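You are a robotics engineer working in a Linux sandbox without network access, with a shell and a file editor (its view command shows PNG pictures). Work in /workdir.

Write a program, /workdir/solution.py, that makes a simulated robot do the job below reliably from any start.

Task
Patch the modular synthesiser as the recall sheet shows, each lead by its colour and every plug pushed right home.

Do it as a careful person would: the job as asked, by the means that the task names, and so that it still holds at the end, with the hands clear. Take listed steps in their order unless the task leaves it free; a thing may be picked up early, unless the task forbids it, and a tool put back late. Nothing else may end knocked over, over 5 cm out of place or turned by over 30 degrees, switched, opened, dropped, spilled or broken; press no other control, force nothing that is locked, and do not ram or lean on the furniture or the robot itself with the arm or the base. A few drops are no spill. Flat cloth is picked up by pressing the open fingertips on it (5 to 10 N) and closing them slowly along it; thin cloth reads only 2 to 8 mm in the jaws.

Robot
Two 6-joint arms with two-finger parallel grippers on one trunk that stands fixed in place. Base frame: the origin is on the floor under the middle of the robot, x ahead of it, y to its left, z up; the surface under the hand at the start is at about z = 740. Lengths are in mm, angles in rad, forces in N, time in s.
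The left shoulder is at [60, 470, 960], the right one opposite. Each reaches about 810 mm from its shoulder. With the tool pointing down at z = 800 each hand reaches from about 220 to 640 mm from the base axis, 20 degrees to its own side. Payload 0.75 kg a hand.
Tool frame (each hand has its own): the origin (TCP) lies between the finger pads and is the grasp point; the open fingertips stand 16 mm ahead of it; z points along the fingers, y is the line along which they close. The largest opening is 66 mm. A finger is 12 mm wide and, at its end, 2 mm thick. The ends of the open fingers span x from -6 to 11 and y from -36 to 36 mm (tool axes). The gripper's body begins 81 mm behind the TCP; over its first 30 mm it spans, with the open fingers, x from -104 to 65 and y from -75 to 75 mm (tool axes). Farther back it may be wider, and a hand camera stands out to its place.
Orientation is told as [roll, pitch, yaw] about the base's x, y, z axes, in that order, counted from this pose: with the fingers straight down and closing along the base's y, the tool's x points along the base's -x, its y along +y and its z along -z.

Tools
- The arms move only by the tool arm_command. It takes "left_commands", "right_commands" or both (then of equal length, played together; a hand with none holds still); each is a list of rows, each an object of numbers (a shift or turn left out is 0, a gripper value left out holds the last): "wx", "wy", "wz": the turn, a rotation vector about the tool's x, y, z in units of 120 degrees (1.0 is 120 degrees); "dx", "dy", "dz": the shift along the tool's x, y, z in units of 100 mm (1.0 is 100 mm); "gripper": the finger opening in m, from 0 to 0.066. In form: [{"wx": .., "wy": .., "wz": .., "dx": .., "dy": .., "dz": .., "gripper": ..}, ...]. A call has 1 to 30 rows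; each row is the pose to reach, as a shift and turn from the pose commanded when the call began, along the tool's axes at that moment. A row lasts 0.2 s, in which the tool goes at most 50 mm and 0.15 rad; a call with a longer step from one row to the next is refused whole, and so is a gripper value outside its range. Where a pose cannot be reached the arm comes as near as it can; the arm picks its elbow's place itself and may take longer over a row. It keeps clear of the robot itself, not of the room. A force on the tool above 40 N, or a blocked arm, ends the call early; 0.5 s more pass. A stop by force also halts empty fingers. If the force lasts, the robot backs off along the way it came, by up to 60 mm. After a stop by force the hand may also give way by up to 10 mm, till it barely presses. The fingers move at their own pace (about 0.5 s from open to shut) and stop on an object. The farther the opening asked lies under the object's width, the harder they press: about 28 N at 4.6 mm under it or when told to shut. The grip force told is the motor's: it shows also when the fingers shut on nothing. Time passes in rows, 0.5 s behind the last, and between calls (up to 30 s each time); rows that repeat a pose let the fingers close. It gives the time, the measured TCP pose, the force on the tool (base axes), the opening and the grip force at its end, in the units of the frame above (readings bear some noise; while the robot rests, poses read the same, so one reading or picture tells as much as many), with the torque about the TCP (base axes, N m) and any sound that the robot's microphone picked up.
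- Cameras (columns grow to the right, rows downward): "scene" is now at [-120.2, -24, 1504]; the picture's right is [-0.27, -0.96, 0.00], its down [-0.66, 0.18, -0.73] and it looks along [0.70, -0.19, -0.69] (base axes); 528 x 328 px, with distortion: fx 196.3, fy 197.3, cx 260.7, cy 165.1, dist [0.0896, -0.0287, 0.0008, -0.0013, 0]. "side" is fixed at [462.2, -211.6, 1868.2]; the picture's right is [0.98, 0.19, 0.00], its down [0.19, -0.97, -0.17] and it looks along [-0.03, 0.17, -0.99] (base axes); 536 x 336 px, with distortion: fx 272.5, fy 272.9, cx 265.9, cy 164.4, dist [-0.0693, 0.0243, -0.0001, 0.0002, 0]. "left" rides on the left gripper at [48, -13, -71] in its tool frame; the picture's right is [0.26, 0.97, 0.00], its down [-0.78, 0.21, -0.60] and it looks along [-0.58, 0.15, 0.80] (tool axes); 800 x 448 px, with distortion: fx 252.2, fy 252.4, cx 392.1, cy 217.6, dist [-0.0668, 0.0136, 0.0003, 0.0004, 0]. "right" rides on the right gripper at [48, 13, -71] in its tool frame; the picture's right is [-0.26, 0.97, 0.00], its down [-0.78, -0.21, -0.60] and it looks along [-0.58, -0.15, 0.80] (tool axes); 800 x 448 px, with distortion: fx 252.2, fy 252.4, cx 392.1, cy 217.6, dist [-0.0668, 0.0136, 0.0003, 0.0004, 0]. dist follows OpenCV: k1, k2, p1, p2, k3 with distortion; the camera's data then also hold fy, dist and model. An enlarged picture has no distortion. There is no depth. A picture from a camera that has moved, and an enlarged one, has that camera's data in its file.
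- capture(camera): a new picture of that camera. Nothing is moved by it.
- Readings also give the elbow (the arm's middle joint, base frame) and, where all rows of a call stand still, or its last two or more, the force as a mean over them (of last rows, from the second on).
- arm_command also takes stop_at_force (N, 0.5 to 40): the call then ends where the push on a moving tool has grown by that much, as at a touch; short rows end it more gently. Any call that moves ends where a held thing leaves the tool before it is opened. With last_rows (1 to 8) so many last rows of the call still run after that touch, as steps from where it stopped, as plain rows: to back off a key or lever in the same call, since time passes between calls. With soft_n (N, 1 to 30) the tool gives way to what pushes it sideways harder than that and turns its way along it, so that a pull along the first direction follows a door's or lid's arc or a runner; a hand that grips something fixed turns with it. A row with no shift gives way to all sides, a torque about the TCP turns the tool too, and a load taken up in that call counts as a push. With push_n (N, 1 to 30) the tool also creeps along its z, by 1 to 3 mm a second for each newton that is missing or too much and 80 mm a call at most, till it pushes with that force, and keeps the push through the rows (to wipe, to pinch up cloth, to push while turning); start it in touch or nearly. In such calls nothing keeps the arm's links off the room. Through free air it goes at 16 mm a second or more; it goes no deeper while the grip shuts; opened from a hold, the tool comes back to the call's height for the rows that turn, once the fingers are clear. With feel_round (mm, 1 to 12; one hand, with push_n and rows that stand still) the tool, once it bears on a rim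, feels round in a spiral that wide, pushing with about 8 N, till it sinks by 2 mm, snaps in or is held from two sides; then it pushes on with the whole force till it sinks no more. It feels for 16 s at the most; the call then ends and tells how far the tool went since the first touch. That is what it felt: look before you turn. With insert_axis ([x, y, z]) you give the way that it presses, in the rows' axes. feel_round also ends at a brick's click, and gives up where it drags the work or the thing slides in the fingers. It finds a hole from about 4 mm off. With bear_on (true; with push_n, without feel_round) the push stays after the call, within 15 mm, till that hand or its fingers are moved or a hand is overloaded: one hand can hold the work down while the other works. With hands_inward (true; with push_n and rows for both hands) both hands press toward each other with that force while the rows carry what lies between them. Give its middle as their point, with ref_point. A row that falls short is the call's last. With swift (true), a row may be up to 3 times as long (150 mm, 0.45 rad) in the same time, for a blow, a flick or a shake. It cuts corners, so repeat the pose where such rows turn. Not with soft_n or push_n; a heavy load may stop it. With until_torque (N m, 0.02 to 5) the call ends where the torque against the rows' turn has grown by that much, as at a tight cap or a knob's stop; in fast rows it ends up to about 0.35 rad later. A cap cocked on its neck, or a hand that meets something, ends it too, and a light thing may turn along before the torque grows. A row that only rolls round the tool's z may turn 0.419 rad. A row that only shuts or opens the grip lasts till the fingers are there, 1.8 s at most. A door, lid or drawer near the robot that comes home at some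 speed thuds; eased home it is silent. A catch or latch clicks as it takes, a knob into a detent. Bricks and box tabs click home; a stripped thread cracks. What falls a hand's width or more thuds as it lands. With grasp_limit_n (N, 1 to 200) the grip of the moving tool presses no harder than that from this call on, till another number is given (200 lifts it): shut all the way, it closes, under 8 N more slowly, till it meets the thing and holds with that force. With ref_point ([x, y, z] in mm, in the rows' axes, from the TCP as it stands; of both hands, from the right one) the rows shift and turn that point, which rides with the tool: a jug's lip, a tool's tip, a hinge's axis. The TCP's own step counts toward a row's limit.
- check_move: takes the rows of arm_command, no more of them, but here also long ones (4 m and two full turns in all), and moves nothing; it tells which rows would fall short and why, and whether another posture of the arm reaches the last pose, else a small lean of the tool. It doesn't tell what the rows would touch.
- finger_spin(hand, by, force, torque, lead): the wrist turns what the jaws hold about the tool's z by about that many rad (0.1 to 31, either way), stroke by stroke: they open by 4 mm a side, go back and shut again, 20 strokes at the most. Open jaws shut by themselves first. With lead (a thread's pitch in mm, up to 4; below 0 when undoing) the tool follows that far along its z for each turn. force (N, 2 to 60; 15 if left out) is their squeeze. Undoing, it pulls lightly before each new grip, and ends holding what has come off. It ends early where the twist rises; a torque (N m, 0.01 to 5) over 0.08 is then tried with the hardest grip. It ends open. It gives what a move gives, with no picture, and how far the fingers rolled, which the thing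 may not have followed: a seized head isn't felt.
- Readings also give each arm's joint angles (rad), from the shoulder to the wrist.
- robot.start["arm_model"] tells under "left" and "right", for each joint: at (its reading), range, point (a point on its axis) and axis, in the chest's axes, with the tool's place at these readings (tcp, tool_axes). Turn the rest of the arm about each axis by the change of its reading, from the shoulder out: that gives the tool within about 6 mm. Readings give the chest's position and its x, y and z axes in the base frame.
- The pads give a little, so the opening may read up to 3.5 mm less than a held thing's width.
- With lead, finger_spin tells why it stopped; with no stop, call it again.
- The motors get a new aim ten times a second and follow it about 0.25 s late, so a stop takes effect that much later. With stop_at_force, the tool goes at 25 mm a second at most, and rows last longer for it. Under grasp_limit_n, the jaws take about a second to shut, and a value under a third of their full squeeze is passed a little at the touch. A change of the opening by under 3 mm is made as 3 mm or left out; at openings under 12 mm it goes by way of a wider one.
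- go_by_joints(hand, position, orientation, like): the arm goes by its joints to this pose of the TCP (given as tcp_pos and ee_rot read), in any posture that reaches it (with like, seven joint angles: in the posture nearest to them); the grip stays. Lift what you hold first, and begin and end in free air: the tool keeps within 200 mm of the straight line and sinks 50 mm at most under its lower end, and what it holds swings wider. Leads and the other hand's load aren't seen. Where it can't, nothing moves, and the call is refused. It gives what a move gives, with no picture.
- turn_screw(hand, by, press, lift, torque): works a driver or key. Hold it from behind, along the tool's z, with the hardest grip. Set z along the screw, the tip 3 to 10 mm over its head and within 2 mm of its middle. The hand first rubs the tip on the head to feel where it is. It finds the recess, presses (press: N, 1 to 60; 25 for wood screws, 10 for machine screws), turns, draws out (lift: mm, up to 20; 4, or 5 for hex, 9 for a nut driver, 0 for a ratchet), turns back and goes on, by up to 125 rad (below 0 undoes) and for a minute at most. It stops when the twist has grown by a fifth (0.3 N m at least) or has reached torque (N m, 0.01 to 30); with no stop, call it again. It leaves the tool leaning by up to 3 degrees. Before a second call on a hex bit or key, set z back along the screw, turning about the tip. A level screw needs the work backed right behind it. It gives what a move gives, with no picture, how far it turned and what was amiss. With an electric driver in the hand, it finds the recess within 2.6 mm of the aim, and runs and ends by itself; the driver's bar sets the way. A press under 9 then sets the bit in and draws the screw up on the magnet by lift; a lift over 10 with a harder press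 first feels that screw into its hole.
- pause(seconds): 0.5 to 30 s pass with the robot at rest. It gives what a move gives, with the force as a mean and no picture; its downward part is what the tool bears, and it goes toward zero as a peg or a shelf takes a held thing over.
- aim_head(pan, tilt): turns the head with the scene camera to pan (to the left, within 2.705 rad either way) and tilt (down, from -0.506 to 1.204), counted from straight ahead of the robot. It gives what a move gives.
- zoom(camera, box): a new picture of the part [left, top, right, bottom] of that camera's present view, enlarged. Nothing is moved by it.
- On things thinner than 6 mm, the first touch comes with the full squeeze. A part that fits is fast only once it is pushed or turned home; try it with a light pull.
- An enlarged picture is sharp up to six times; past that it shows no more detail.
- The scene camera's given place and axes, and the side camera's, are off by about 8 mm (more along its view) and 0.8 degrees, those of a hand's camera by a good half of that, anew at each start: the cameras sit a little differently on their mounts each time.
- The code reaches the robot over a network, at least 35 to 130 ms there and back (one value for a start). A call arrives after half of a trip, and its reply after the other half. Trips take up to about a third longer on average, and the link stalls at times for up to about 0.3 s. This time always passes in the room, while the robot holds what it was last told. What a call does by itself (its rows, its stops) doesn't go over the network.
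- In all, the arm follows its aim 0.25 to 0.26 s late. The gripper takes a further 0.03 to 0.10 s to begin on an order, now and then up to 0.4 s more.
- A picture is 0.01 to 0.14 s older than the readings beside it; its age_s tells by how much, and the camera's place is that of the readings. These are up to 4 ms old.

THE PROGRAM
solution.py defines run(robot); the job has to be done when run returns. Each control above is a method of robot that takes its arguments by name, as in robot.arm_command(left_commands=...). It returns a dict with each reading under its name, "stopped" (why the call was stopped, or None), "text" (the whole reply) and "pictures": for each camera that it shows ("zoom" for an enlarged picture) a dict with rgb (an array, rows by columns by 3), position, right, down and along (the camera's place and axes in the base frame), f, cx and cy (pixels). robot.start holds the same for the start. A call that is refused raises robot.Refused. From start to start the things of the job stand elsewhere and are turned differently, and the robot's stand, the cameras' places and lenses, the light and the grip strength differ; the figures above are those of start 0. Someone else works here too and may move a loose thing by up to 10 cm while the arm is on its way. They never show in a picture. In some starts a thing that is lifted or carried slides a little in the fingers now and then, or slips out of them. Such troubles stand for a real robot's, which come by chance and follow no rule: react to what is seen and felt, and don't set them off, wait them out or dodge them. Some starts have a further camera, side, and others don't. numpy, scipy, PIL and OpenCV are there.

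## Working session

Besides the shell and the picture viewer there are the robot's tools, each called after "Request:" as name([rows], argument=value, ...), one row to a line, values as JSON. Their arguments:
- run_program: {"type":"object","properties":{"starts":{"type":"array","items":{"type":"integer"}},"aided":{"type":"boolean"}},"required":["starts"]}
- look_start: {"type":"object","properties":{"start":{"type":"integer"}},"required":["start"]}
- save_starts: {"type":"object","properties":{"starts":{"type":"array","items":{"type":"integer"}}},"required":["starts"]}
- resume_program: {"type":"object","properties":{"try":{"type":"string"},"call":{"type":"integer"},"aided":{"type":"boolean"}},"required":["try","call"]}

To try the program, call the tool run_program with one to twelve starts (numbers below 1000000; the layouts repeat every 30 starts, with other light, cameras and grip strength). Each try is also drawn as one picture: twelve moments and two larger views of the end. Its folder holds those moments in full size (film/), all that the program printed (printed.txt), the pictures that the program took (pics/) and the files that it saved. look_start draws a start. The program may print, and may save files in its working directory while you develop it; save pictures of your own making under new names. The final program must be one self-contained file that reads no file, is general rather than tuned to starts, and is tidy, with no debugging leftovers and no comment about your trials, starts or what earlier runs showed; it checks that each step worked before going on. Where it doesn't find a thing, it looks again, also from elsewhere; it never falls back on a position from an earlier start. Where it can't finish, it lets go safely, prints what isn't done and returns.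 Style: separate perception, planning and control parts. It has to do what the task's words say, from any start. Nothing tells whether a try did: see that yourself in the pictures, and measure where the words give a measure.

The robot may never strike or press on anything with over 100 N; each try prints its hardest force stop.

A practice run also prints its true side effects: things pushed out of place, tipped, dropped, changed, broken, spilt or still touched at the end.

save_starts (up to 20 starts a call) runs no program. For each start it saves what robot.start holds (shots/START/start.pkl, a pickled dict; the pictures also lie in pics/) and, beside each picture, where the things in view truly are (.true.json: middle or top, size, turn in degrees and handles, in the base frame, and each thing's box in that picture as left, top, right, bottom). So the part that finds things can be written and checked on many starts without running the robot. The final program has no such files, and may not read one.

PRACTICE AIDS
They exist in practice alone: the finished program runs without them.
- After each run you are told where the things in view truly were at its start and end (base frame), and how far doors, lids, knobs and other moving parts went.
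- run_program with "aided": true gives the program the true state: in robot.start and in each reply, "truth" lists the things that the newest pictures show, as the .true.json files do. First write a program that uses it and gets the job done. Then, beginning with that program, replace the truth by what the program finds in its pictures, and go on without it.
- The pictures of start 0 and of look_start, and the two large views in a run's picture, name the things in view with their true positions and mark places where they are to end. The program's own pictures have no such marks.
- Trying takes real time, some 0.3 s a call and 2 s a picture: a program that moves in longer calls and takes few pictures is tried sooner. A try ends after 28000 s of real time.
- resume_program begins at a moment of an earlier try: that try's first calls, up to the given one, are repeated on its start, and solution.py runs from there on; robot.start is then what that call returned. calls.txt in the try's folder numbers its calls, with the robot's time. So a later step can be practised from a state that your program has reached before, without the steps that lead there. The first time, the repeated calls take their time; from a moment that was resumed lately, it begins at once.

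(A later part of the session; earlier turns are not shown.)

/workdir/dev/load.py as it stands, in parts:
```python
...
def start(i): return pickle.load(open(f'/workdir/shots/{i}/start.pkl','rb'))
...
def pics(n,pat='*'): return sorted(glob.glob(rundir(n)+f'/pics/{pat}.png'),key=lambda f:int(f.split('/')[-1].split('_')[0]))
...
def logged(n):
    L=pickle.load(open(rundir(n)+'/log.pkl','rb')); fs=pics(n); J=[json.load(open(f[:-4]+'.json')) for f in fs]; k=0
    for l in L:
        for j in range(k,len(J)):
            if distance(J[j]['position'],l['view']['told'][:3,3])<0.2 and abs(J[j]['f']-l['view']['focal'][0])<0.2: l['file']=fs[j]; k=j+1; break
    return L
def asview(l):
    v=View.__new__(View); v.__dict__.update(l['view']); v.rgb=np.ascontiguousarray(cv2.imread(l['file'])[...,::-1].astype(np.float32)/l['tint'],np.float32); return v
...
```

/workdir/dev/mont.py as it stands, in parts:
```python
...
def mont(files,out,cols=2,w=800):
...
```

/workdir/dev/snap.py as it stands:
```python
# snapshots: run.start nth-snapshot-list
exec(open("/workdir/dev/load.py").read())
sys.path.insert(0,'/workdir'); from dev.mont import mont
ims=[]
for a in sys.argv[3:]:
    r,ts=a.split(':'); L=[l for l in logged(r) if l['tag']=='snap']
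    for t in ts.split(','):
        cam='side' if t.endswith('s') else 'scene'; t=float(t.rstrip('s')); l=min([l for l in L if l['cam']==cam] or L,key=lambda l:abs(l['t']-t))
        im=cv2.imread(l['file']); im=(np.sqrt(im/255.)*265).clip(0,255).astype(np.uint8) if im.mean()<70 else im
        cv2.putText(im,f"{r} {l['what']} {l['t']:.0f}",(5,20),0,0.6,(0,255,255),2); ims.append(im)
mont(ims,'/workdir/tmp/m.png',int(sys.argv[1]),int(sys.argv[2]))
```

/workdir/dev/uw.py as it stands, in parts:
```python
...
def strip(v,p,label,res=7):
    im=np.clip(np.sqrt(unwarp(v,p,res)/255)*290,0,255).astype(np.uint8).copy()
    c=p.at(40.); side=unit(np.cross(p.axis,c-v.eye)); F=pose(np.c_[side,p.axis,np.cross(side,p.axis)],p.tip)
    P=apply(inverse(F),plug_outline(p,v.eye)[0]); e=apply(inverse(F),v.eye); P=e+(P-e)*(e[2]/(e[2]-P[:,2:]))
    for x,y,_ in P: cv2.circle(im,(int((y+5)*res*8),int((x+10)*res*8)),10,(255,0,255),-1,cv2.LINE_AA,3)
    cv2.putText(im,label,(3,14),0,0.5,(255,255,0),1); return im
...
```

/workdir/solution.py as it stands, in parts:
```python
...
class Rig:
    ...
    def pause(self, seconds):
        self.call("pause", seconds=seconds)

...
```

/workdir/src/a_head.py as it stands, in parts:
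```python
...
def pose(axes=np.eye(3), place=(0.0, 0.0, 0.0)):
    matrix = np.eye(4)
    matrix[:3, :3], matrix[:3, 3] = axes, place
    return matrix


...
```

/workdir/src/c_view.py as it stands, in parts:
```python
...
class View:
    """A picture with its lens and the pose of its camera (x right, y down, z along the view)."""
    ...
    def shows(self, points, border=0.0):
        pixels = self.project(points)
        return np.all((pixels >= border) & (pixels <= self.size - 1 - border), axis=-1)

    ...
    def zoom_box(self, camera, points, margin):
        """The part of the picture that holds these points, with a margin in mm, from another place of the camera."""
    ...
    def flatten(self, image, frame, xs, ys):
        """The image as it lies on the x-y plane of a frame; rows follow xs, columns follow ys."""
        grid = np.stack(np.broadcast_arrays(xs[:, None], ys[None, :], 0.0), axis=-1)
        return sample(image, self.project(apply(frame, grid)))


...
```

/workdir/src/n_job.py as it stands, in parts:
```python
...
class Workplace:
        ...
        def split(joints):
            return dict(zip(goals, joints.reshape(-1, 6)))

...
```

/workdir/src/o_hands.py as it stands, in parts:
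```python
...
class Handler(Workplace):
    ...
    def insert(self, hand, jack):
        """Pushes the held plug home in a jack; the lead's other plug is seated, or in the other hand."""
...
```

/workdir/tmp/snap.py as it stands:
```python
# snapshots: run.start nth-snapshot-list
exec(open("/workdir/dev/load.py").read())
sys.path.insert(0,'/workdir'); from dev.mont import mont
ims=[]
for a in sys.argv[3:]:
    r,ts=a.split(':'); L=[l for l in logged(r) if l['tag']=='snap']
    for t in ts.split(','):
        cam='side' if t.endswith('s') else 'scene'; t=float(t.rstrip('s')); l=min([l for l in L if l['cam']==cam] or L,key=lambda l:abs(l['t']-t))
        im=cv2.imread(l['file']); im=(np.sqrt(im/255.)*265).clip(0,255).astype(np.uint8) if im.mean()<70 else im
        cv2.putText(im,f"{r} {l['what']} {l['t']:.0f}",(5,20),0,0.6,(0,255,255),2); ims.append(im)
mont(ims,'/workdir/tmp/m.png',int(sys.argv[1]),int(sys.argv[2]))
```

View /workdir/tmp/m.png

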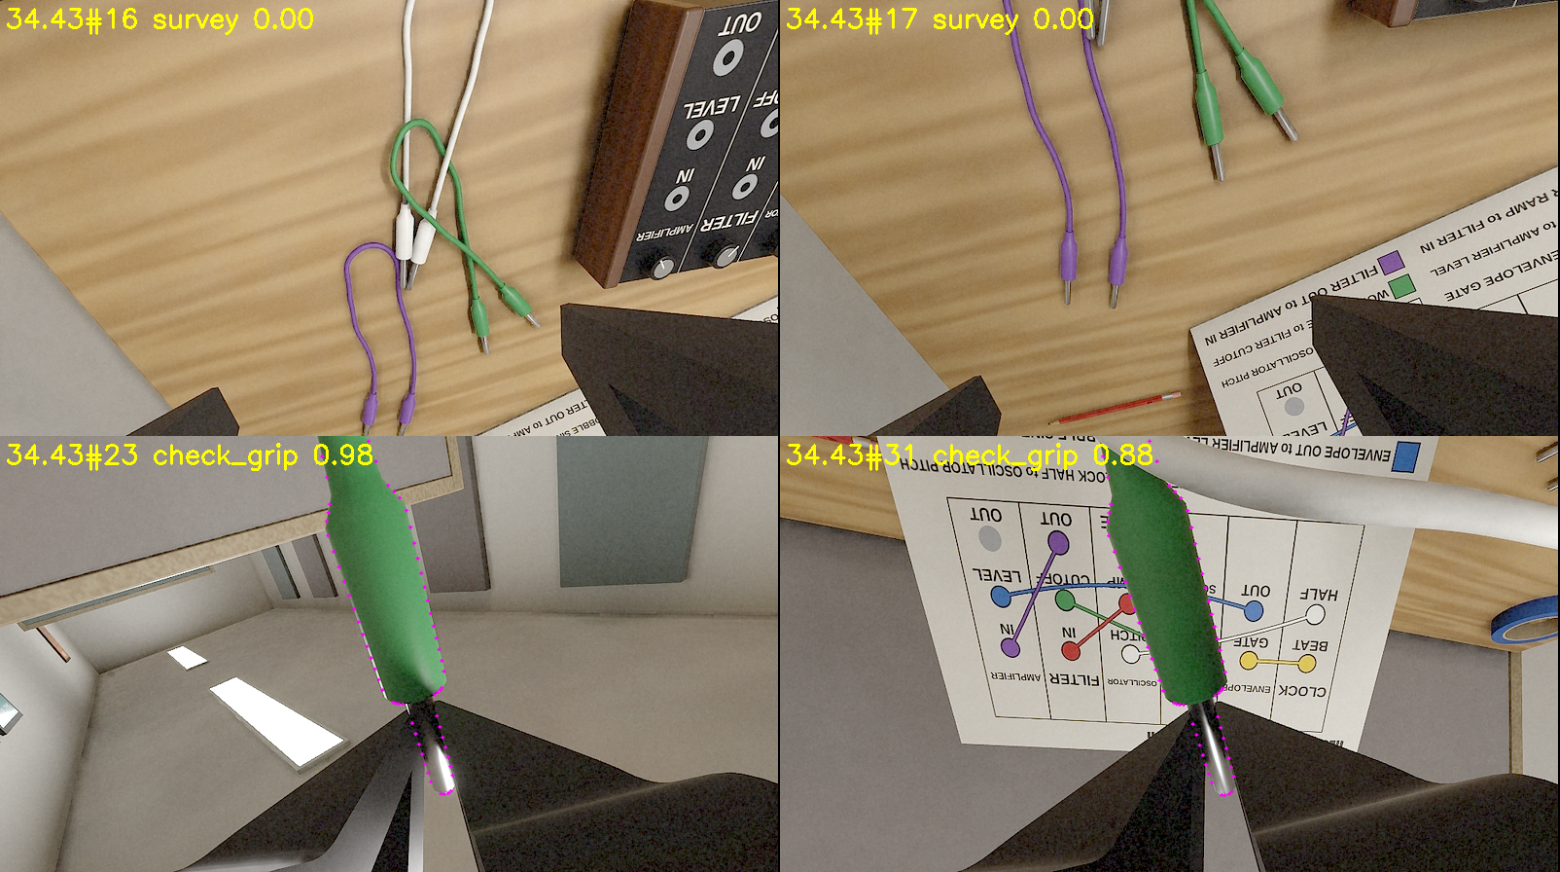

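```bash
cd /workdir && python3 - <<'E'
exec(open("dev/load.py").read())
sys.path.insert(0,'/workdir'); from dev.mont import mont
ims=[cv2.imread(f'runs/034_start43/film/{n}.png') for n in ('00_0s','01_178s')]
print(ims[0].shape)
L=logged('34.43')
for n in (30,32):
    v=asview(L[n]); ims.append(np.clip(np.sqrt(v.rgb/255)*270,0,255).astype(np.uint8)[...,::-1].copy())
mont(ims,'tmp/m.png',2,780)
E
```

```text
(400, 640, 3)
```

View /workdir/tmp/m.png

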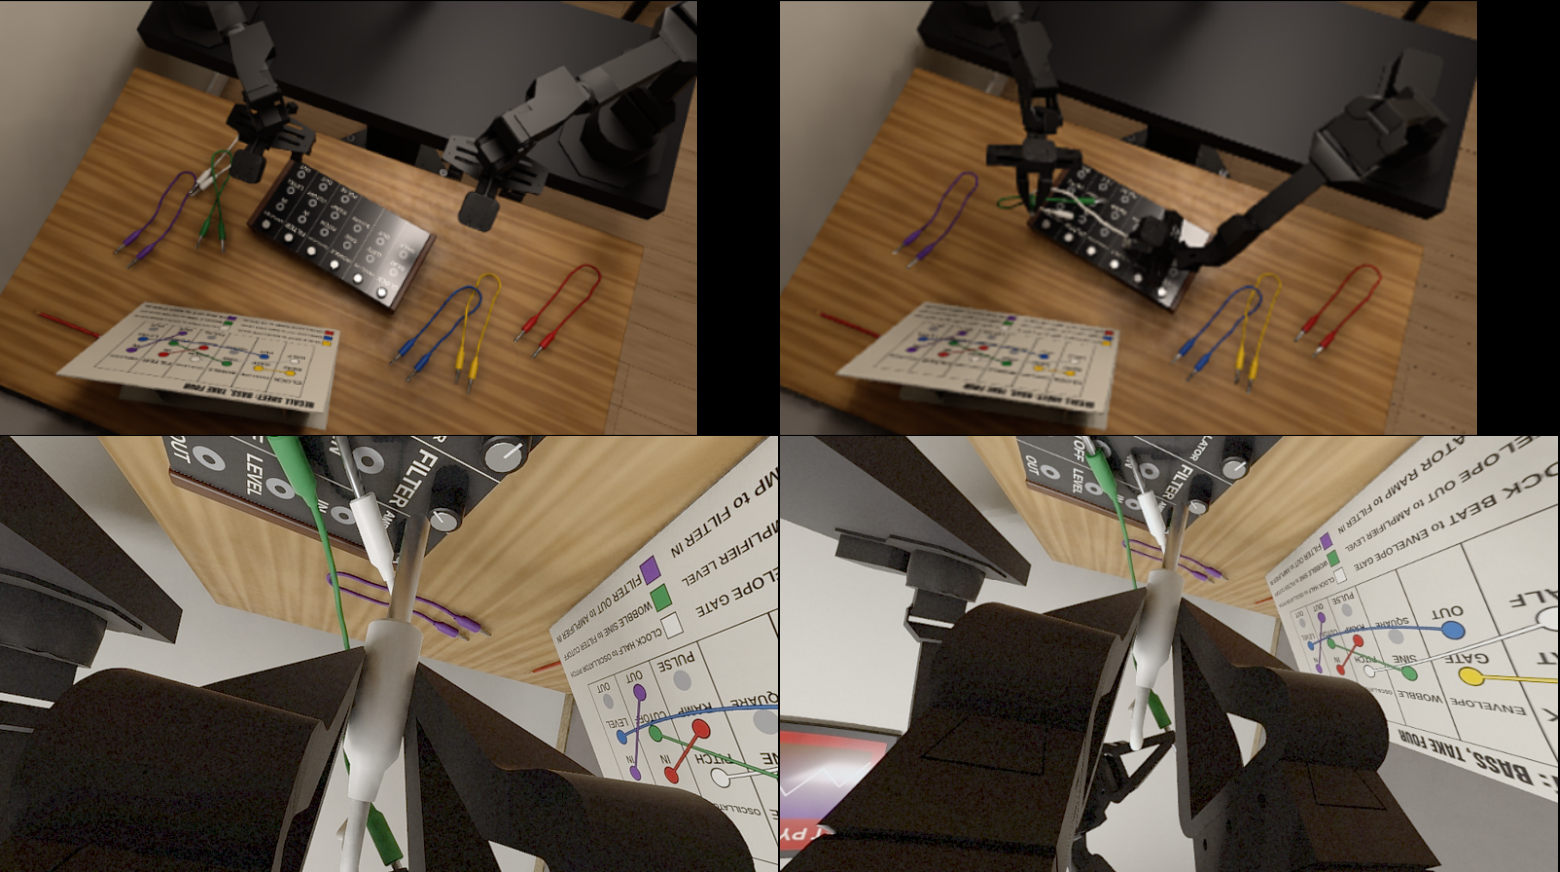

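```bash
cd /workdir && sed -n 60,72p runs/034_start43/calls.txt | cut -c1-160; cp solution.py tmp/solution_dev.py; cat src/a_head.py src/c_view.py > solution.py; cat >> solution.py <<'E'

def run(robot):
    r = robot.aim_head(pan=0.0, tilt=0.6)
    v = View(next(iter(robot.capture(camera="scene")["pictures"].values())))
    p = np.array(r["right_tcp_pos"]); print(p)
    for lo, hi in ((-520, 20), (-300, -80)):
        robot.zoom(camera="scene", box=v.zoom_box(v.camera, p + np.array([[0, 0, lo], [0, 0, hi]]), 40.0))
E
```

```text
60 104.2 s arm_command
61 104.3 s zoom
62 106.5 s arm_command
63 106.6 s zoom
64 110.9 s arm_command
65 117.1 s arm_command
66 119.7 s arm_command
67 124.0 s arm_command
68 124.1 s zoom
69 127.8 s arm_command
70 128.2 s zoom
71 128.6 s zoom
72 129.0 s zoom
```

Request:
resume_program(try="034_start43", call=68)

```text
start 43: the program crashed; ended at 124 s after 1 calls; force stops 0; side effects: modular green lead b is still touched; picture: runs/035_start43/film.png
truly, at the start (base frame, mm): yellow patch lead middle [486.0, 335.0, 744.0]; yellow patch plug middle [616.0, 356.0, 747.0], turned 93.0 degrees; yellow patch plug middle [607.0, 326.0, 747.0], turned 93.0 degrees; white patch lead middle [323.0, -295.0, 744.0]; white patch plug middle [443.0, -334.0, 747.0], turned 55.0 degrees; white patch plug middle [435.0, -347.0, 747.0], turned 75.0 degrees; blue patch lead middle [518.0, 281.0, 744.0]; blue patch plug middle [641.0, 250.0, 747.0], turned 68.0 degrees; blue patch plug middle [624.0, 210.0, 747.0], turned 66.0 degrees; green patch lead middle [424.0, -303.0, 749.0]; green patch plug middle [536.0, -245.0, 747.0], turned -60.0 degrees; green patch plug middle [545.0, -288.0, 747.0], turned -85.0 degrees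; red patch lead middle [380.0, 505.0, 743.0]; red patch plug middle [504.0, 475.0, 747.0], turned 66.0 degrees; red patch plug middle [486.0, 434.0, 747.0], turned 66.0 degrees; purple patch lead middle [508.0, -384.0, 743.0]
truly, at the end (base frame, mm): yellow patch lead middle [486.0, 335.0, 744.0]; yellow patch plug middle [616.0, 356.0, 747.0], turned 93.0 degrees; yellow patch plug middle [607.0, 326.0, 747.0], turned 93.0 degrees; white patch lead middle [294.0, -78.0, 1169.0]; white patch plug middle [321.0, -71.0, 1050.0], turned -50.0 degrees; white patch plug middle [280.0, -82.0, 1037.0], turned -50.0 degrees; blue patch lead middle [518.0, 281.0, 744.0]; blue patch plug middle [641.0, 250.0, 747.0], turned 68.0 degrees; blue patch plug middle [624.0, 210.0, 747.0], turned 66.0 degrees; green patch lead middle [272.0, -73.0, 1261.0]; green patch plug middle [244.0, -61.0, 1079.0], turned 121.0 degrees; green patch plug middle [283.0, -71.0, 1450.0], turned 2.0 degrees; red patch lead middle [380.0, 505.0, 743.0]; red patch plug middle [504.0, 475.0, 747.0], turned 66.0 degrees; red patch plug middle [486.0, 434.0, 747.0], turned 66.0 degrees; purple patch lead middle [508.0, -382.0, 743.0]
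Traceback (most recent call last):
  File "solution.py", line 215, in run
    r = robot.aim_head(pan=0.0, tilt=0.6)
Refused: no such method
```

```bash
cd /workdir && cat src/a_head.py src/c_view.py > solution.py; cat >> solution.py <<'E'

def run(robot):
    r = robot.pause(seconds=0.5)
    p = np.array(r["right_tcp_pos"]); print(p)
    for cam in ("scene","side"):
      try:
        v = View(next(iter(robot.capture(camera=cam)["pictures"].values())))
        for lo, hi in ((-520, 20), (-300, -120)):
            robot.zoom(camera=cam, box=v.zoom_box(v.camera, p + np.array([[0, 0, lo], [0, 0, hi]]), 40.0))
      except Exception as e: print(cam, e)
E
```

```text
(no output)
```

Request:
resume_program(try="034_start43", call=68)

```text
start 43: the program ran to its end; ended at 126 s after 7 calls; force stops 0; side effects: modular green lead b is still touched; picture: runs/036_start43/film.png
truly, at the start (base frame, mm): yellow patch lead middle [486.0, 335.0, 744.0]; yellow patch plug middle [616.0, 356.0, 747.0], turned 93.0 degrees; yellow patch plug middle [607.0, 326.0, 747.0], turned 93.0 degrees; white patch lead middle [323.0, -295.0, 744.0]; white patch plug middle [443.0, -334.0, 747.0], turned 55.0 degrees; white patch plug middle [435.0, -347.0, 747.0], turned 75.0 degrees; blue patch lead middle [518.0, 281.0, 744.0]; blue patch plug middle [641.0, 250.0, 747.0], turned 68.0 degrees; blue patch plug middle [624.0, 210.0, 747.0], turned 66.0 degrees; green patch lead middle [424.0, -303.0, 749.0]; green patch plug middle [536.0, -245.0, 747.0], turned -60.0 degrees; green patch plug middle [545.0, -288.0, 747.0], turned -85.0 degrees; red patch lead middle [380.0, 505.0, 743.0]; red patch plug middle [504.0, 475.0, 747.0], turned 66.0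 degrees; red patch plug middle [486.0, 434.0, 747.0], turned 66.0 degrees; purple patch lead middle [508.0, -384.0, 743.0]
truly, at the end (base frame, mm): yellow patch lead middle [486.0, 335.0, 744.0]; yellow patch plug middle [616.0, 356.0, 747.0], turned 93.0 degrees; yellow patch plug middle [607.0, 326.0, 747.0], turned 93.0 degrees; white patch lead middle [294.0, -77.0, 1169.0]; white patch plug middle [319.0, -70.0, 1050.0], turned -50.0 degrees; white patch plug middle [278.0, -82.0, 1036.0], turned -50.0 degrees; blue patch lead middle [518.0, 281.0, 744.0]; blue patch plug middle [641.0, 250.0, 747.0], turned 68.0 degrees; blue patch plug middle [624.0, 210.0, 747.0], turned 66.0 degrees; green patch lead middle [272.0, -72.0, 1261.0]; green patch plug middle [244.0, -59.0, 1079.0], turned 120.0 degrees; green patch plug middle [282.0, -71.0, 1450.0], turned 2.0 degrees; red patch lead middle [380.0, 505.0, 743.0]; red patch plug middle [504.0, 475.0, 747.0], turned 66.0 degrees; red patch plug middle [486.0, 434.0, 747.0], turned 66.0 degrees; purple patch lead middle [508.0, -382.0, 743.0]
[ 282.7  -81.3 1465.9]
```

```bash
cd /workdir && ls runs/036_start43/pics/*.png; python3 - <<'E'
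exec(open("dev/load.py").read())
sys.path.insert(0,'/workdir'); from dev.mont import mont
ims=[cv2.imread(f) for f in pics('36.43','*zoom*')]
ims=[(np.sqrt(im/255.)*265).clip(0,255).astype(np.uint8) for im in ims]
mont(ims[-4:],'tmp/m.png',2,780)
E
```

```text
runs/036_start43/pics/088_zoom.png
runs/036_start43/pics/090_scene.png
runs/036_start43/pics/091_zoom.png
runs/036_start43/pics/092_zoom.png
runs/036_start43/pics/093_side.png
runs/036_start43/pics/094_zoom.png
runs/036_start43/pics/095_zoom.png
```

View /workdir/tmp/m.png

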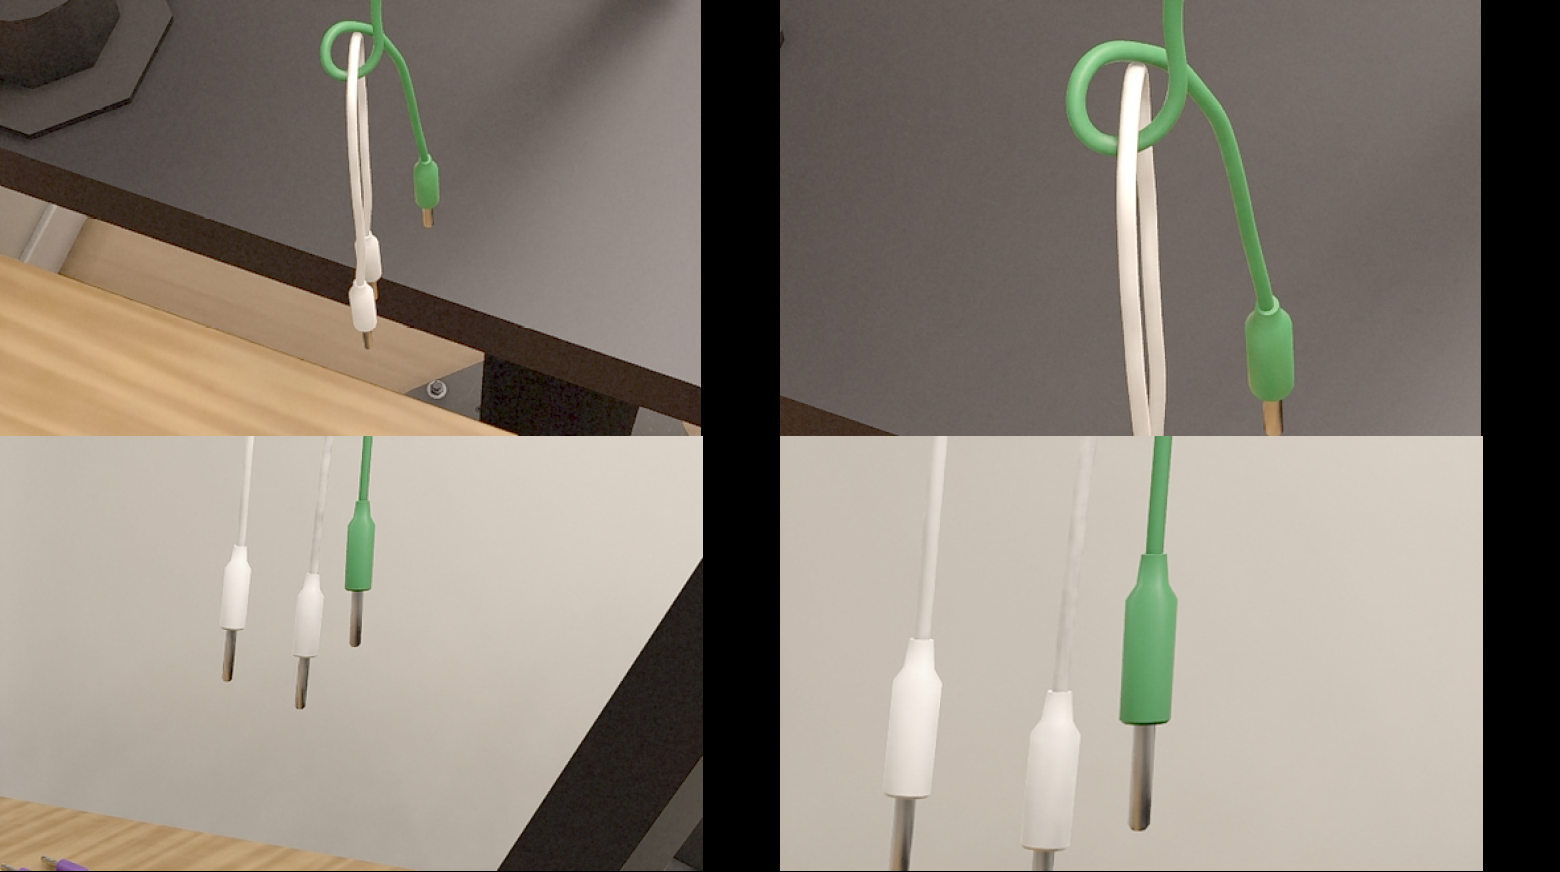

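```bash
cd /workdir && ls shots | sort -n | tr '\n' ' '; python3 - <<'E'
import json,glob
for i in range(30):
    fs=glob.glob(f'shots/{i}/pics/*.true.json'); T={}
    for f in fs:
        d=json.load(open(f)); 
        for k,t in enumerate(d if isinstance(d,list) else d['things']):
            if 'lead' in t['name']: T[t['name'].split()[0]]=t
    print(i,' '.join(f"{c[0]}:{t['size'][2]:.0f}" for c,t in sorted(T.items())), end=' | ')
print(t)
E
```

```text
0 1 2 3 4 5 6 7 8 9 10 11 12 13 14 15 16 17 18 19 20 21 22 23 24 25 26 27 28 29 Traceback (most recent call last):
  File "<stdin>", line 8, in <module>
  File "<stdin>", line 8, in <genexpr>
KeyError: 'size'
```

```bash
cd /workdir && python3 - <<'E'
import json,glob
for i in range(30):
    fs=glob.glob(f'shots/{i}/pics/*.true.json'); T={}
    for f in fs:
        d=json.load(open(f)); 
        for k,t in enumerate(d if isinstance(d,list) else d['things']):
            if 'lead' in t['name']: T[t['name'].split()[0]]=t
    if i==0: print(t)
    print(i,' '.join(f"{c[0]}:{t['middle'][2]-740:.0f}" for c,t in sorted(T.items()) if t['middle'][2]>744.5), end=' | ')
E
```

```text
{'name': 'purple patch lead', 'centre': [317.0, -510.0, 743.0], 'corners': [[411.0, -509.0, 746.0], [399.0, -466.0, 746.0], [237.0, -513.0, 742.0], [249.0, -546.0, 742.0]], 'top_z': 746.0}Traceback (most recent call last):
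  File "<stdin>", line 9, in <module>
  File "<stdin>", line 9, in <genexpr>
KeyError: 'middle'
```

```bash
cd /workdir && python3 - <<'E'
import json,glob
for i in range(30):
    fs=glob.glob(f'shots/{i}/pics/*.true.json'); T={}
    for f in fs:
        d=json.load(open(f)); 
        for k,t in enumerate(d if isinstance(d,list) else d['things']):
            if 'lead' in t['name']: T[t['name'].split()[0]]=t
    print(i,' '.join(f"{c[0]}:{t['top_z']-740:.0f}" for c,t in sorted(T.items()) if t['top_z']>749), end=' | ')
E
```

```text
0  | 1  | 2 w:14 | 3  | 4  | 5  | 6  | 7  | 8  | 9  | 10  | 11  | 12  | 13 g:16 | 14  | 15  | 16  | 17  | 18  | 19  | 20  | 21  | 22  | 23  | 24  | 25  | 26  | 27 y:12 | 28  | 29  | 
```

```bash
cd /workdir && python3 - <<'E'
exec(open("dev/load.py").read())
sys.path.insert(0,'/workdir'); from dev.mont import mont
ims=[]
for i,c in ((2,'white'),(13,'green'),(27,'yellow')):
    s=start(i)
    T=[t for f in glob.glob(f'shots/{i}/pics/*.true.json') for t in (lambda d:d if isinstance(d,list) else d['things'])(json.load(open(f))) if t['name']==c+' patch lead'][0]
    for cam in ('scene','side','left','right'):
        if cam not in s['pictures']: continue
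        v=View(s['pictures'][cam]); p=np.array(T['centre'])
        if not v.shows(p): continue
        im=v.flatten(v.rgb,pose(place=p),np.arange(200,-200,-0.8),np.arange(200,-200,-0.8)); im=np.clip(np.sqrt(im/255)*270,0,255).astype(np.uint8)[...,::-1].copy()
        cv2.putText(im,f'{i} {cam}',(5,25),0,0.9,(0,255,255),2); ims.append(im)
mont(ims,'tmp/m.png',4,380)
E
```

```text
(no output)
```

View /workdir/tmp/m.png

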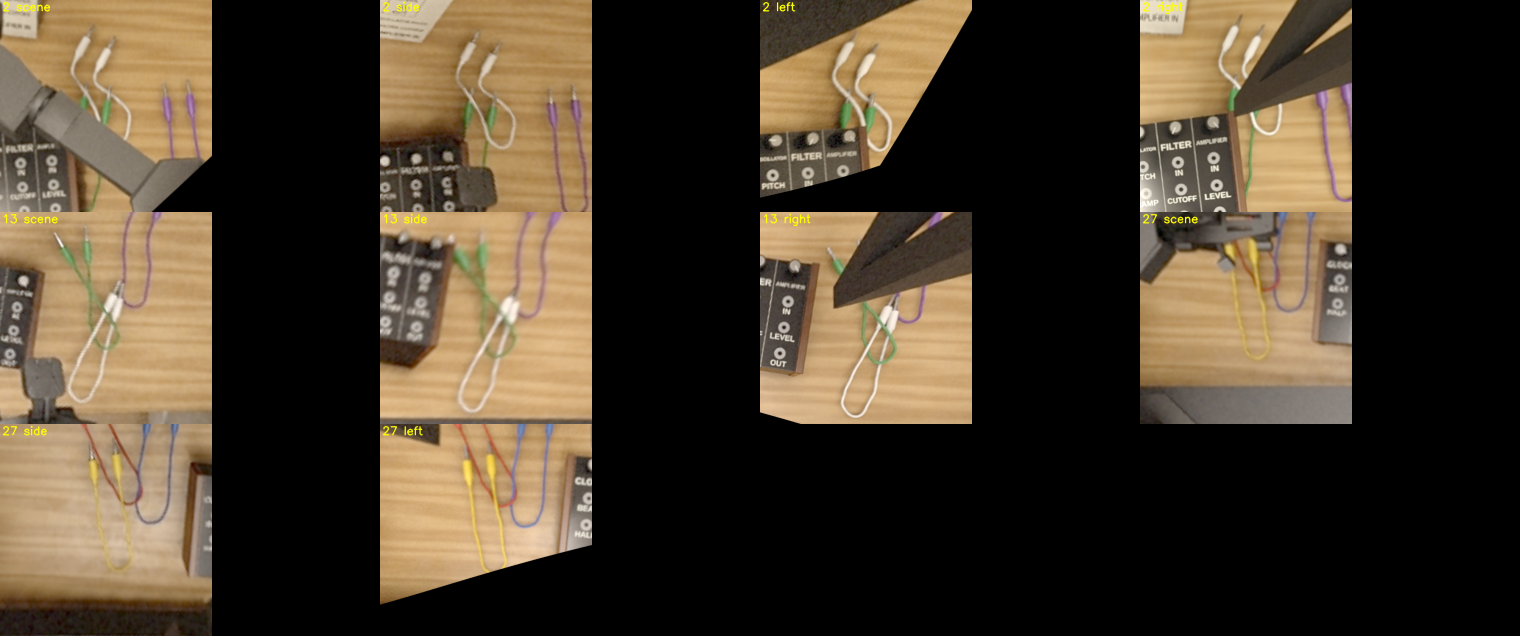

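```bash
cd /workdir && grep -v '^\s*$' runs/034_start45/printed.txt | sed 's/^ *//' | sed -n 255,400p | cut -c1-130 | grep -v "^chose at 0" | tr '\n' '|'
```

```text
>hand_over white right t=551 c=327|chose at 1.30|handover [ 303.7  193.9 1025.1] [-0.9 -0.3 -0.1]|grip#114 right 0.3 0.78|holds at 12.6 slant -75.0 [ 0.  10.9] 4.8|fit#115 0.89 [-5.1  6.8 -1. ] 3.4|fit#116 0.91 [ 2.9 -1.2  0.3] 0.4|fit#117 0.90 [ 1.6 -1.6  0.1] 0.3|grip#118 left 1.5 0.80|holds at 47.1 slant 52.2 [0.4 7.3] 12.9|grip#119 left 0.3 0.75|holds at 47.0 slant 52.3 [0.4 7.1] 12.9|plan white [('left', 6)]|>insert white left 6 t=582 c=343|azimuth -16 [ 1.   0.7  1.6 -1.5  0.5  1.9]|grip#120 left 0.3 0.73|holds at 46.9 slant 52.4 [0.3 7.2] 12.9|jack 0.71 [-1.8  0.2  1.6]|grip#123 left 0.3 0.75|holds at 46.7 slant 52.4 [0.3 7.6] 12.9|probe [-0.1  0.2 -2.6] [-0.5  2.4  1.7]|probe [-0.1 -0.2 -7.6] [ 1.4 -0.1  1.5]|push 8 12.1 [-1.5  1.5  5.1] False|push 14 4.6 [-1.8  1.9 10.2] False|push 19 -1.3 [-2.1  1.6 15.2] True|>take_stock white right False t=614 c=364|lying right {'purple': [[531, -395, 748], [515, -353, 747]]} {'purple': 0.0}|>patch_lead red t=620 c=368|plan red [('right', 7), ('right', 9)]|>pick red left t=622 c=369|fit#128 0.89 [ 5.8 -0.6  0.1] 0.6|fit#129 0.95 [ 0.1 -0.4 -0.3] 0.2|fit#130 0.92 [-0.3 -0.1  0.3] 0.1|down [0.1 1.1 0.6] [-5.7  0.4  3.4]|grip#131 left 1.5 0.79|holds at 13.8 slant -76.7 [0.3 8.9] 4.8|grip#132 left 0.3 0.77|holds at 13.9 slant -77.2 [0.1 9.2] 4.8|>lift red left t=638 c=382|plan red [('right', 7), ('right', 9)]|>hang red left t=652 c=385|grip#133 left 0.3 0.83|holds at 12.8 slant -77.6 [0.4 9.4] 4.8|>take red right t=656 c=387|fit#134 0.99 [ 8.5 -1.4 -0.1] 3.6|fit#135 0.98 [ 8.5 -1.1 -0.4] 3.7|fit#136 0.98 [ 8.5 -1.4 -0.3] 3.6|swing 0.2|hangs [ 304.1   68.6 1034. ] [-0.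  0.  1.]|fit#137 0.97 [-1.7 -2.8  1. ] 1.0|fit#138 1.00 [ 0.3  0.9 -0.4] 0.2|grip#139 right 1.5 0.98|holds at 49.8 slant 50.9 [-0.1  4.5] 12.9|plan red [('right', 7), ('right', 9)]|>insert red right 7 t=670 c=397|azimuth 16 [ 1.1  0.9  1.3 -1.2  0.7  1.7]|grip#140 right 0.3 0.96|holds at 49.6 slant 51.1 [-0.1  4.9] 12.9|grip#141 left 0.3 0.31|grip#141 left 4.0 0.80|holds at 13.2 slant -65.9 [-0.1  8.7] 4.8|jack 0.59 [-0.4 -0.3  1.1]|grip#144 right 0.3 0.89|holds at 49.6 slant 51.1 [-0.1  5. ] 12.9|probe [ 2.  1. -0.] [0.7 1.5 4.4]|probe [ 1.2  0.4 -0.9] [ 1.6 -0.6  7.7]|probe [ 0.4  0.  -1.9] [ 1.3 -0.8  5.2]|probe [ 0.5  0.2 -2.1] [-1.  -2.5  7.5]|probe [1.  3.  1.8] [ 0.3 -0.4  0.3]|probe [-0.2 -0.  -1.1] [ 0.4 -1.   1.5]|probe [ 0.5  0.3 -2. ] [-2.2 -2.8  4.6]|probe [ 0.5  0.4 -2. ] [-2.5 -3.7  7.1]|probe [-2.   2.1  0.9] [-1.5 -2.2  1.7]|probe [-1.6  1.5  0.4] [-0.8  0.8  1.8]|probe [-0.   1.1 -1.3] [-0.8  1.   3.5]|probe [-0.1 -0.5 -2.3] [1.4 1.4 2.7]|probe [ 0.   0.1 -2.2] [-0.6 -4.1  1.2]|probe [-4.  -0.2  0.4] [-1.7 -2.7  1.2]|probe [-2.1  1.9  0.4] [-1.7 -2.8  2.3]|probe [-0.7  2.8  0.3] [-0.6 -0.2  6.6]|probe [-1.5  2.4  2.9] [-0.1  1.3  0.4]|probe [-1.4  1.  -0.1] [-0.6 -0.2  2.2]|probe [-0.4  0.1 -1.5] [0.9 0.9 2. ]|probe [ 0.3  0.1 -2.8] [ 0.3 -1.2  3. ]|probe [ 0.5  0.2 -2.9] [-1.8 -3.1  4.3]|probe [-2.9  2.3  3.3] [0.5 0.7 2.2]|probe [-3.5  2.8  0.8] [-0.1  0.1  2.5]|probe [-3.4  2.4  0.9] [-1.1 -0.3  3.6]|probe [-1.7  0.6  0.1] [1.3 2.2 1.9]|probe [-0.8  1.5 -0.5] [ 0.4 -2.   2.5]|probe [-0.3  0.  -1.7] [0.5 0.6 1.8]|probe [ 0.2 -0.2 -2.8] [ 1.4 -0.2  2.9]|probe [ 0.1 -0.2 -3.3] [-0.2 -2.7  1.4]|probe [ 0.5 -0.  -3.3] [-0.8 -1.4  2.6]|probe [-2.1 -0.3  2. ] [-1.1 -2.5  1.4]|probe [-1.3  0.2  1.9] [-0.8 -2.9  0.8]|probe [-1.3 -0.1  1.2] [-1.  -1.4  0.8]|probe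 [-1.4 -0.  -0.4] [-1.4 -2.8  2.2]|probe [-1.   1.4 -0.7] [-0.5 -2.9  1.9]|setback: the red plug does not find the hole|>recover red t=766 c=469|grip#147 left 0.3 0.18|grip#147 left 4.0 0.26|grip#147 left 10.0 0.88|holds at 12.4 slant -104.6 [0.3 9.8] 4.8|grip#148 right 0.3 0.95|holds at 49.6 slant 51.4 [-0.1  5. ] 12.9|plan red [('right', 7), ('right', 9)]|>insert red right 7 t=766 c=471|azimuth -8 [ 1.2  1.1  0.8 -1.   1.2  1.7]|grip#149 right 0.3 0.90|holds at 49.5 slant 51.4 [-0.1  5.1] 12.9|grip#150 left 0.3 0.84|holds at 12.4 slant -104.6 [ 0.5 10. ] 5.0|panel check 4.0 best 4.0 rival 4.0 rings 3 [0. 0. 0.]|jack 0.62 [-0.2 -0.3  1.4]|grip#153 right 0.3 0.84|holds at 49.6 slant 51.4 [-0.1  5. ] 12.9|probe [ 0.   0.7 -1. ] [2.2 2.3 0.8]|probe [ 0.2  0.2 -1.9] [ 0.2 -1.7  3.9]|probe [ 0.2  0.3 -2.1] [-2.3 -7.6  5.2]|probe [-0.6  0.6  1.1] [2.7 2.4 1.2]|probe [-0.8  0.2 -1.1] [ 0.1 -3.7  1.1]|probe [-1.1  0.6 -1.5] [ 0.3 -4.5  2.9]|probe [ 0.5  2.1 -0.5] [ 0.4 -1.5  2. ]|probe [-1.   2.9 -0.1] [-1.3 -4.6  2.7]|probe [-1.2  2.7 -0.2] [5.3 7.1 1.3]|probe [-1.4  1.7 -0.4] [3.  2.3 4.9]|probe [ 2.2 -0.8  2.1] [2.3 1.4 1.5]|probe [ 2.5 -0.3 -0.2] [-0.4 -4.2  1.8]|probe [3.4 0.4 0.1] [1.2 1.7 4.7]|probe [ 3.1 -2.6  1.8] [ 0.1 -4.   0.4]|probe [ 2.1 -0.6 -0.3] [2.5 1.  4.9]|probe [ 2.  -0.5 -0.3] [ 0.6 -3.4  2.7]|
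```

```bash
cd /workdir && grep -v '^\s*$' runs/034_start45/printed.txt | sed 's/^ *//' | sed -n 401,500p | cut -c1-130 | grep -v "^chose at 0" | tr '\n' '|' | cut -c1-3800; echo; python3 - <<'E'
import glob,re,collections
import numpy as np
out=[]
for f in sorted(glob.glob('runs/03[1-4]_*/printed.txt')):
    L=[l.strip() for l in open(f) if l.strip()]; seq=None; s=[]
    for l in L:
        if l.startswith('>insert'): seq=[]
        elif l.startswith('probe') and seq is not None: seq.append([float(x) for x in re.findall(r'-?\d+\.?\d*',l)])
        elif seq and (l.startswith('push') or l.startswith('setback')): s.append(str(len(seq))+('' if l.startswith('push') else '!')); seq=None
    print(f[5:16],' '.join(s))
E
```

```text
probe [-1.4 -1.1 -1.3] [ 1.  -1.7  2.2]|probe [-0.5 -0.5 -4.3] [2.5 3.3 3.3]|push 8 12.6 [1.2 1.2 4.9] False|push 14 9.5 [-2.4 -1.9 12.5] False|push 19 3.4 [-2.6 -1.9 16.1] False|push 24 -0.6 [-3.4 -2.6 21. ] True|STOPPED stopped in row 6 (right hand): the arm was blocked (hand on something outside); the comman|setback: the right hand was stopped (stopped in row 6 (right hand): the arm was blocked (hand on something outside); the commanded|>recover red t=846 c=528|grip#156 left 0.3 0.19|grip#156 left 4.0 0.31|setback: the red plug does not show in the left hand|HEARD heard: thud|plan red [('right', 9)]|>unplug red left 7 t=864 c=537|standing red 0.46 [ 0.4 -0.8 19.5] [ 0.2 -0.3]|setback: the red plug does not show in OSCILLATOR RAMP|>recover red t=878 c=548|plan red [('right', 9)]|>unplug red left 7 t=885 c=551|standing red 0.37 [ 0.2 -1.7 18.6] [-0.2 -0.3]|setback: the red plug does not show in OSCILLATOR RAMP|>recover red t=900 c=562|plan red [('right', 9)]|>unplug red right 7 t=906 c=565|panel check 0.0 best 6.0 rival 5.0 rings 3 [ -7.7 -17.3   0.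 ]|standing red 0.37 [-0.9  0.7 20.8] [0.1 0.1]|setback: the red plug does not show in OSCILLATOR RAMP|>recover red t=920 c=576|plan red [('right', 9)]|>unplug red left 7 t=927 c=579|chose at 1.06|panel check 3.5 best 6.0 rival 4.8 rings 1 [-13.2 -16.3   0. ]|standing red 0.42 [ 0.7 -0.5 -4.7] [ 0.8 -1.8]|setback: the red plug does not show in OSCILLATOR RAMP|>recover red t=940 c=590|plan red [('right', 9)]|>unplug red right 7 t=947 c=593|chose at 1.18|standing red 0.32 [-0.  -1.  20.9] [ 0.1 -1. ]|setback: the red plug does not show in OSCILLATOR RAMP|>recover red t=959 c=604|plan red [('right', 9)]|>unplug red left 7 t=966 c=607|chose at 1.12|standing red 0.36 [-0.7  0.5 27.9] [ 0.4 -0.8]|setback: the red plug does not show in OSCILLATOR RAMP|>recover red t=979 c=618|plan red [('right', 9)]|>unplug red right 7 t=986 c=621|chose at 1.97|panel check 0.0 best 5.0 rival 4.0 rings 2 [ -4.  -17.9   0. ]|standing red 0.33 [-0.2  0.4 26.4] [0.1 0.2]|setback: the red plug does not show in OSCILLATOR RAMP|>recover red t=999 c=632|plan red [('right', 9)]|>unplug red left 7 t=1007 c=635|chose at 1.21|standing red 0.38 [-1.1 -1.5 19.9] [0.2 0.5]|setback: the red plug does not show in OSCILLATOR RAMP|>recover red t=1019 c=646|plan red [('right', 9)]|>unplug red right 7 t=1026 c=649|chose at 2.18|panel check 2.0 best 6.0 rival 5.0 rings 1 [  9.1 -18.5   0. ]|standing red 0.45 [ 0.1  0.4 18.1] [-0.2  0.7]|setback: the red plug does not show in OSCILLATOR RAMP|>recover red t=1039 c=660|plan red [('right', 9)]|>unplug red left 7 t=1046 c=663|chose at 2.06|panel check 3.0 best 5.0 rival 5.0 rings 1 [-19.8 -16.2   0. ]|standing red 0.46 [-0.1 -1.7 -4.3] [ 0.8 -1.2]|setback: the red plug does not show in OSCILLATOR RAMP|>recover red t=1059 c=674|plan red [('right', 9)]|>unplug red right 7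 t=1066 c=677|chose at 2.97|panel check 0.0 best 5.0 rival 4.0 rings 2 [ -4.3 -17.4   0. ]|standing red 0.39 [-0.   1.5 17.2] [-0.2 -1.4]|setback: the red plug does not show in OSCILLATOR RAMP|>recover red t=1079 c=688|plan red [('right', 9)]|>unplug red left 7 t=1086 c=691|chose at 2.12|standing red 0.36 [-0.3 -0.5 23.2] [-0.   0.2]|setback: the red plug does not show in OSCILLATOR RAMP|>recover red t=1099 c=702|plan red [('right', 9)]|>unplug red right 7 t=1106 c=705|chose at 3.18|panel check 2.0 best 5.0 rival 5.0 rings 1 [-11.4 -15.8   0. ]|standing red 0.43 [ 0.9 -1.3 26.8] [0.3 0.5]|setback: the red plug does not show in OSCILLATOR RAMP|>recover red t=1118 c=716|plan red [('right', 9)]|>unplug red left 7 t=1126 c=719|

031_start32 
032_start32 
033_start32 
034_start41 2 3 3 5 2 2 4 2 3 5 4 3
034_start42 2 2 2 9 24! 26! 31! 25! 10 5 2 24! 25! 5 24! 24! 25
034_start43 5 3 3 2 2 3 16 2 2 10
034_start44 7 5 2 5 8 3 12 8 2 2 3 5
034_start45 3 2 2 2 2 2 35! 18 2 6 5 5
034_start46 2 2 2 7 2 2 2 2 2 2 2 3
```

```bash
cd /workdir && python3 dev/snap.py 2 760 34.45:766,846,846s,878 && cp tmp/m.png tmp/m1.png && python3 - <<'E'
import pickle
C=pickle.load(open('/workdir/runs/034_start45/calls.pkl','rb'))
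for c in C:
    if 523<=c[0]<=529 and c[1]=='arm_command':
        t=c[3].split('\n'); print(c[0],{k:(v if not isinstance(v,list) else len(v)) for k,v in c[2].items()}, [l for l in t if l.startswith(('right_tcp','right_contact','right_finger','left_tcp','left_contact','left_finger','stopped','heard'))])
E
```

```text
523 {'right_commands': 6} ['left_tcp_pos: [474.8, 84.5, 1106.3]', 'left_contact_force: [-4.5, -0.6, -3.4]', 'left_finger_gap: 5.1', 'right_tcp_pos: [417.3, 23.0, 832.7]', 'right_contact_force: [20.7, 20.1, -13.2]', 'right_finger_gap: 26.3']
524 {'right_commands': 9} ['left_tcp_pos: [473.1, 83.0, 1106.0]', 'left_contact_force: [-2.2, -0.5, -1.0]', 'left_finger_gap: 5.0', 'right_tcp_pos: [411.4, 17.4, 836.5]', 'right_contact_force: [3.3, 3.8, -2.8]', 'right_finger_gap: 24.3', 'stopped in row 6 (right hand): the arm was blocked (hand on something outside); the commanded pose is now the measured one']
```

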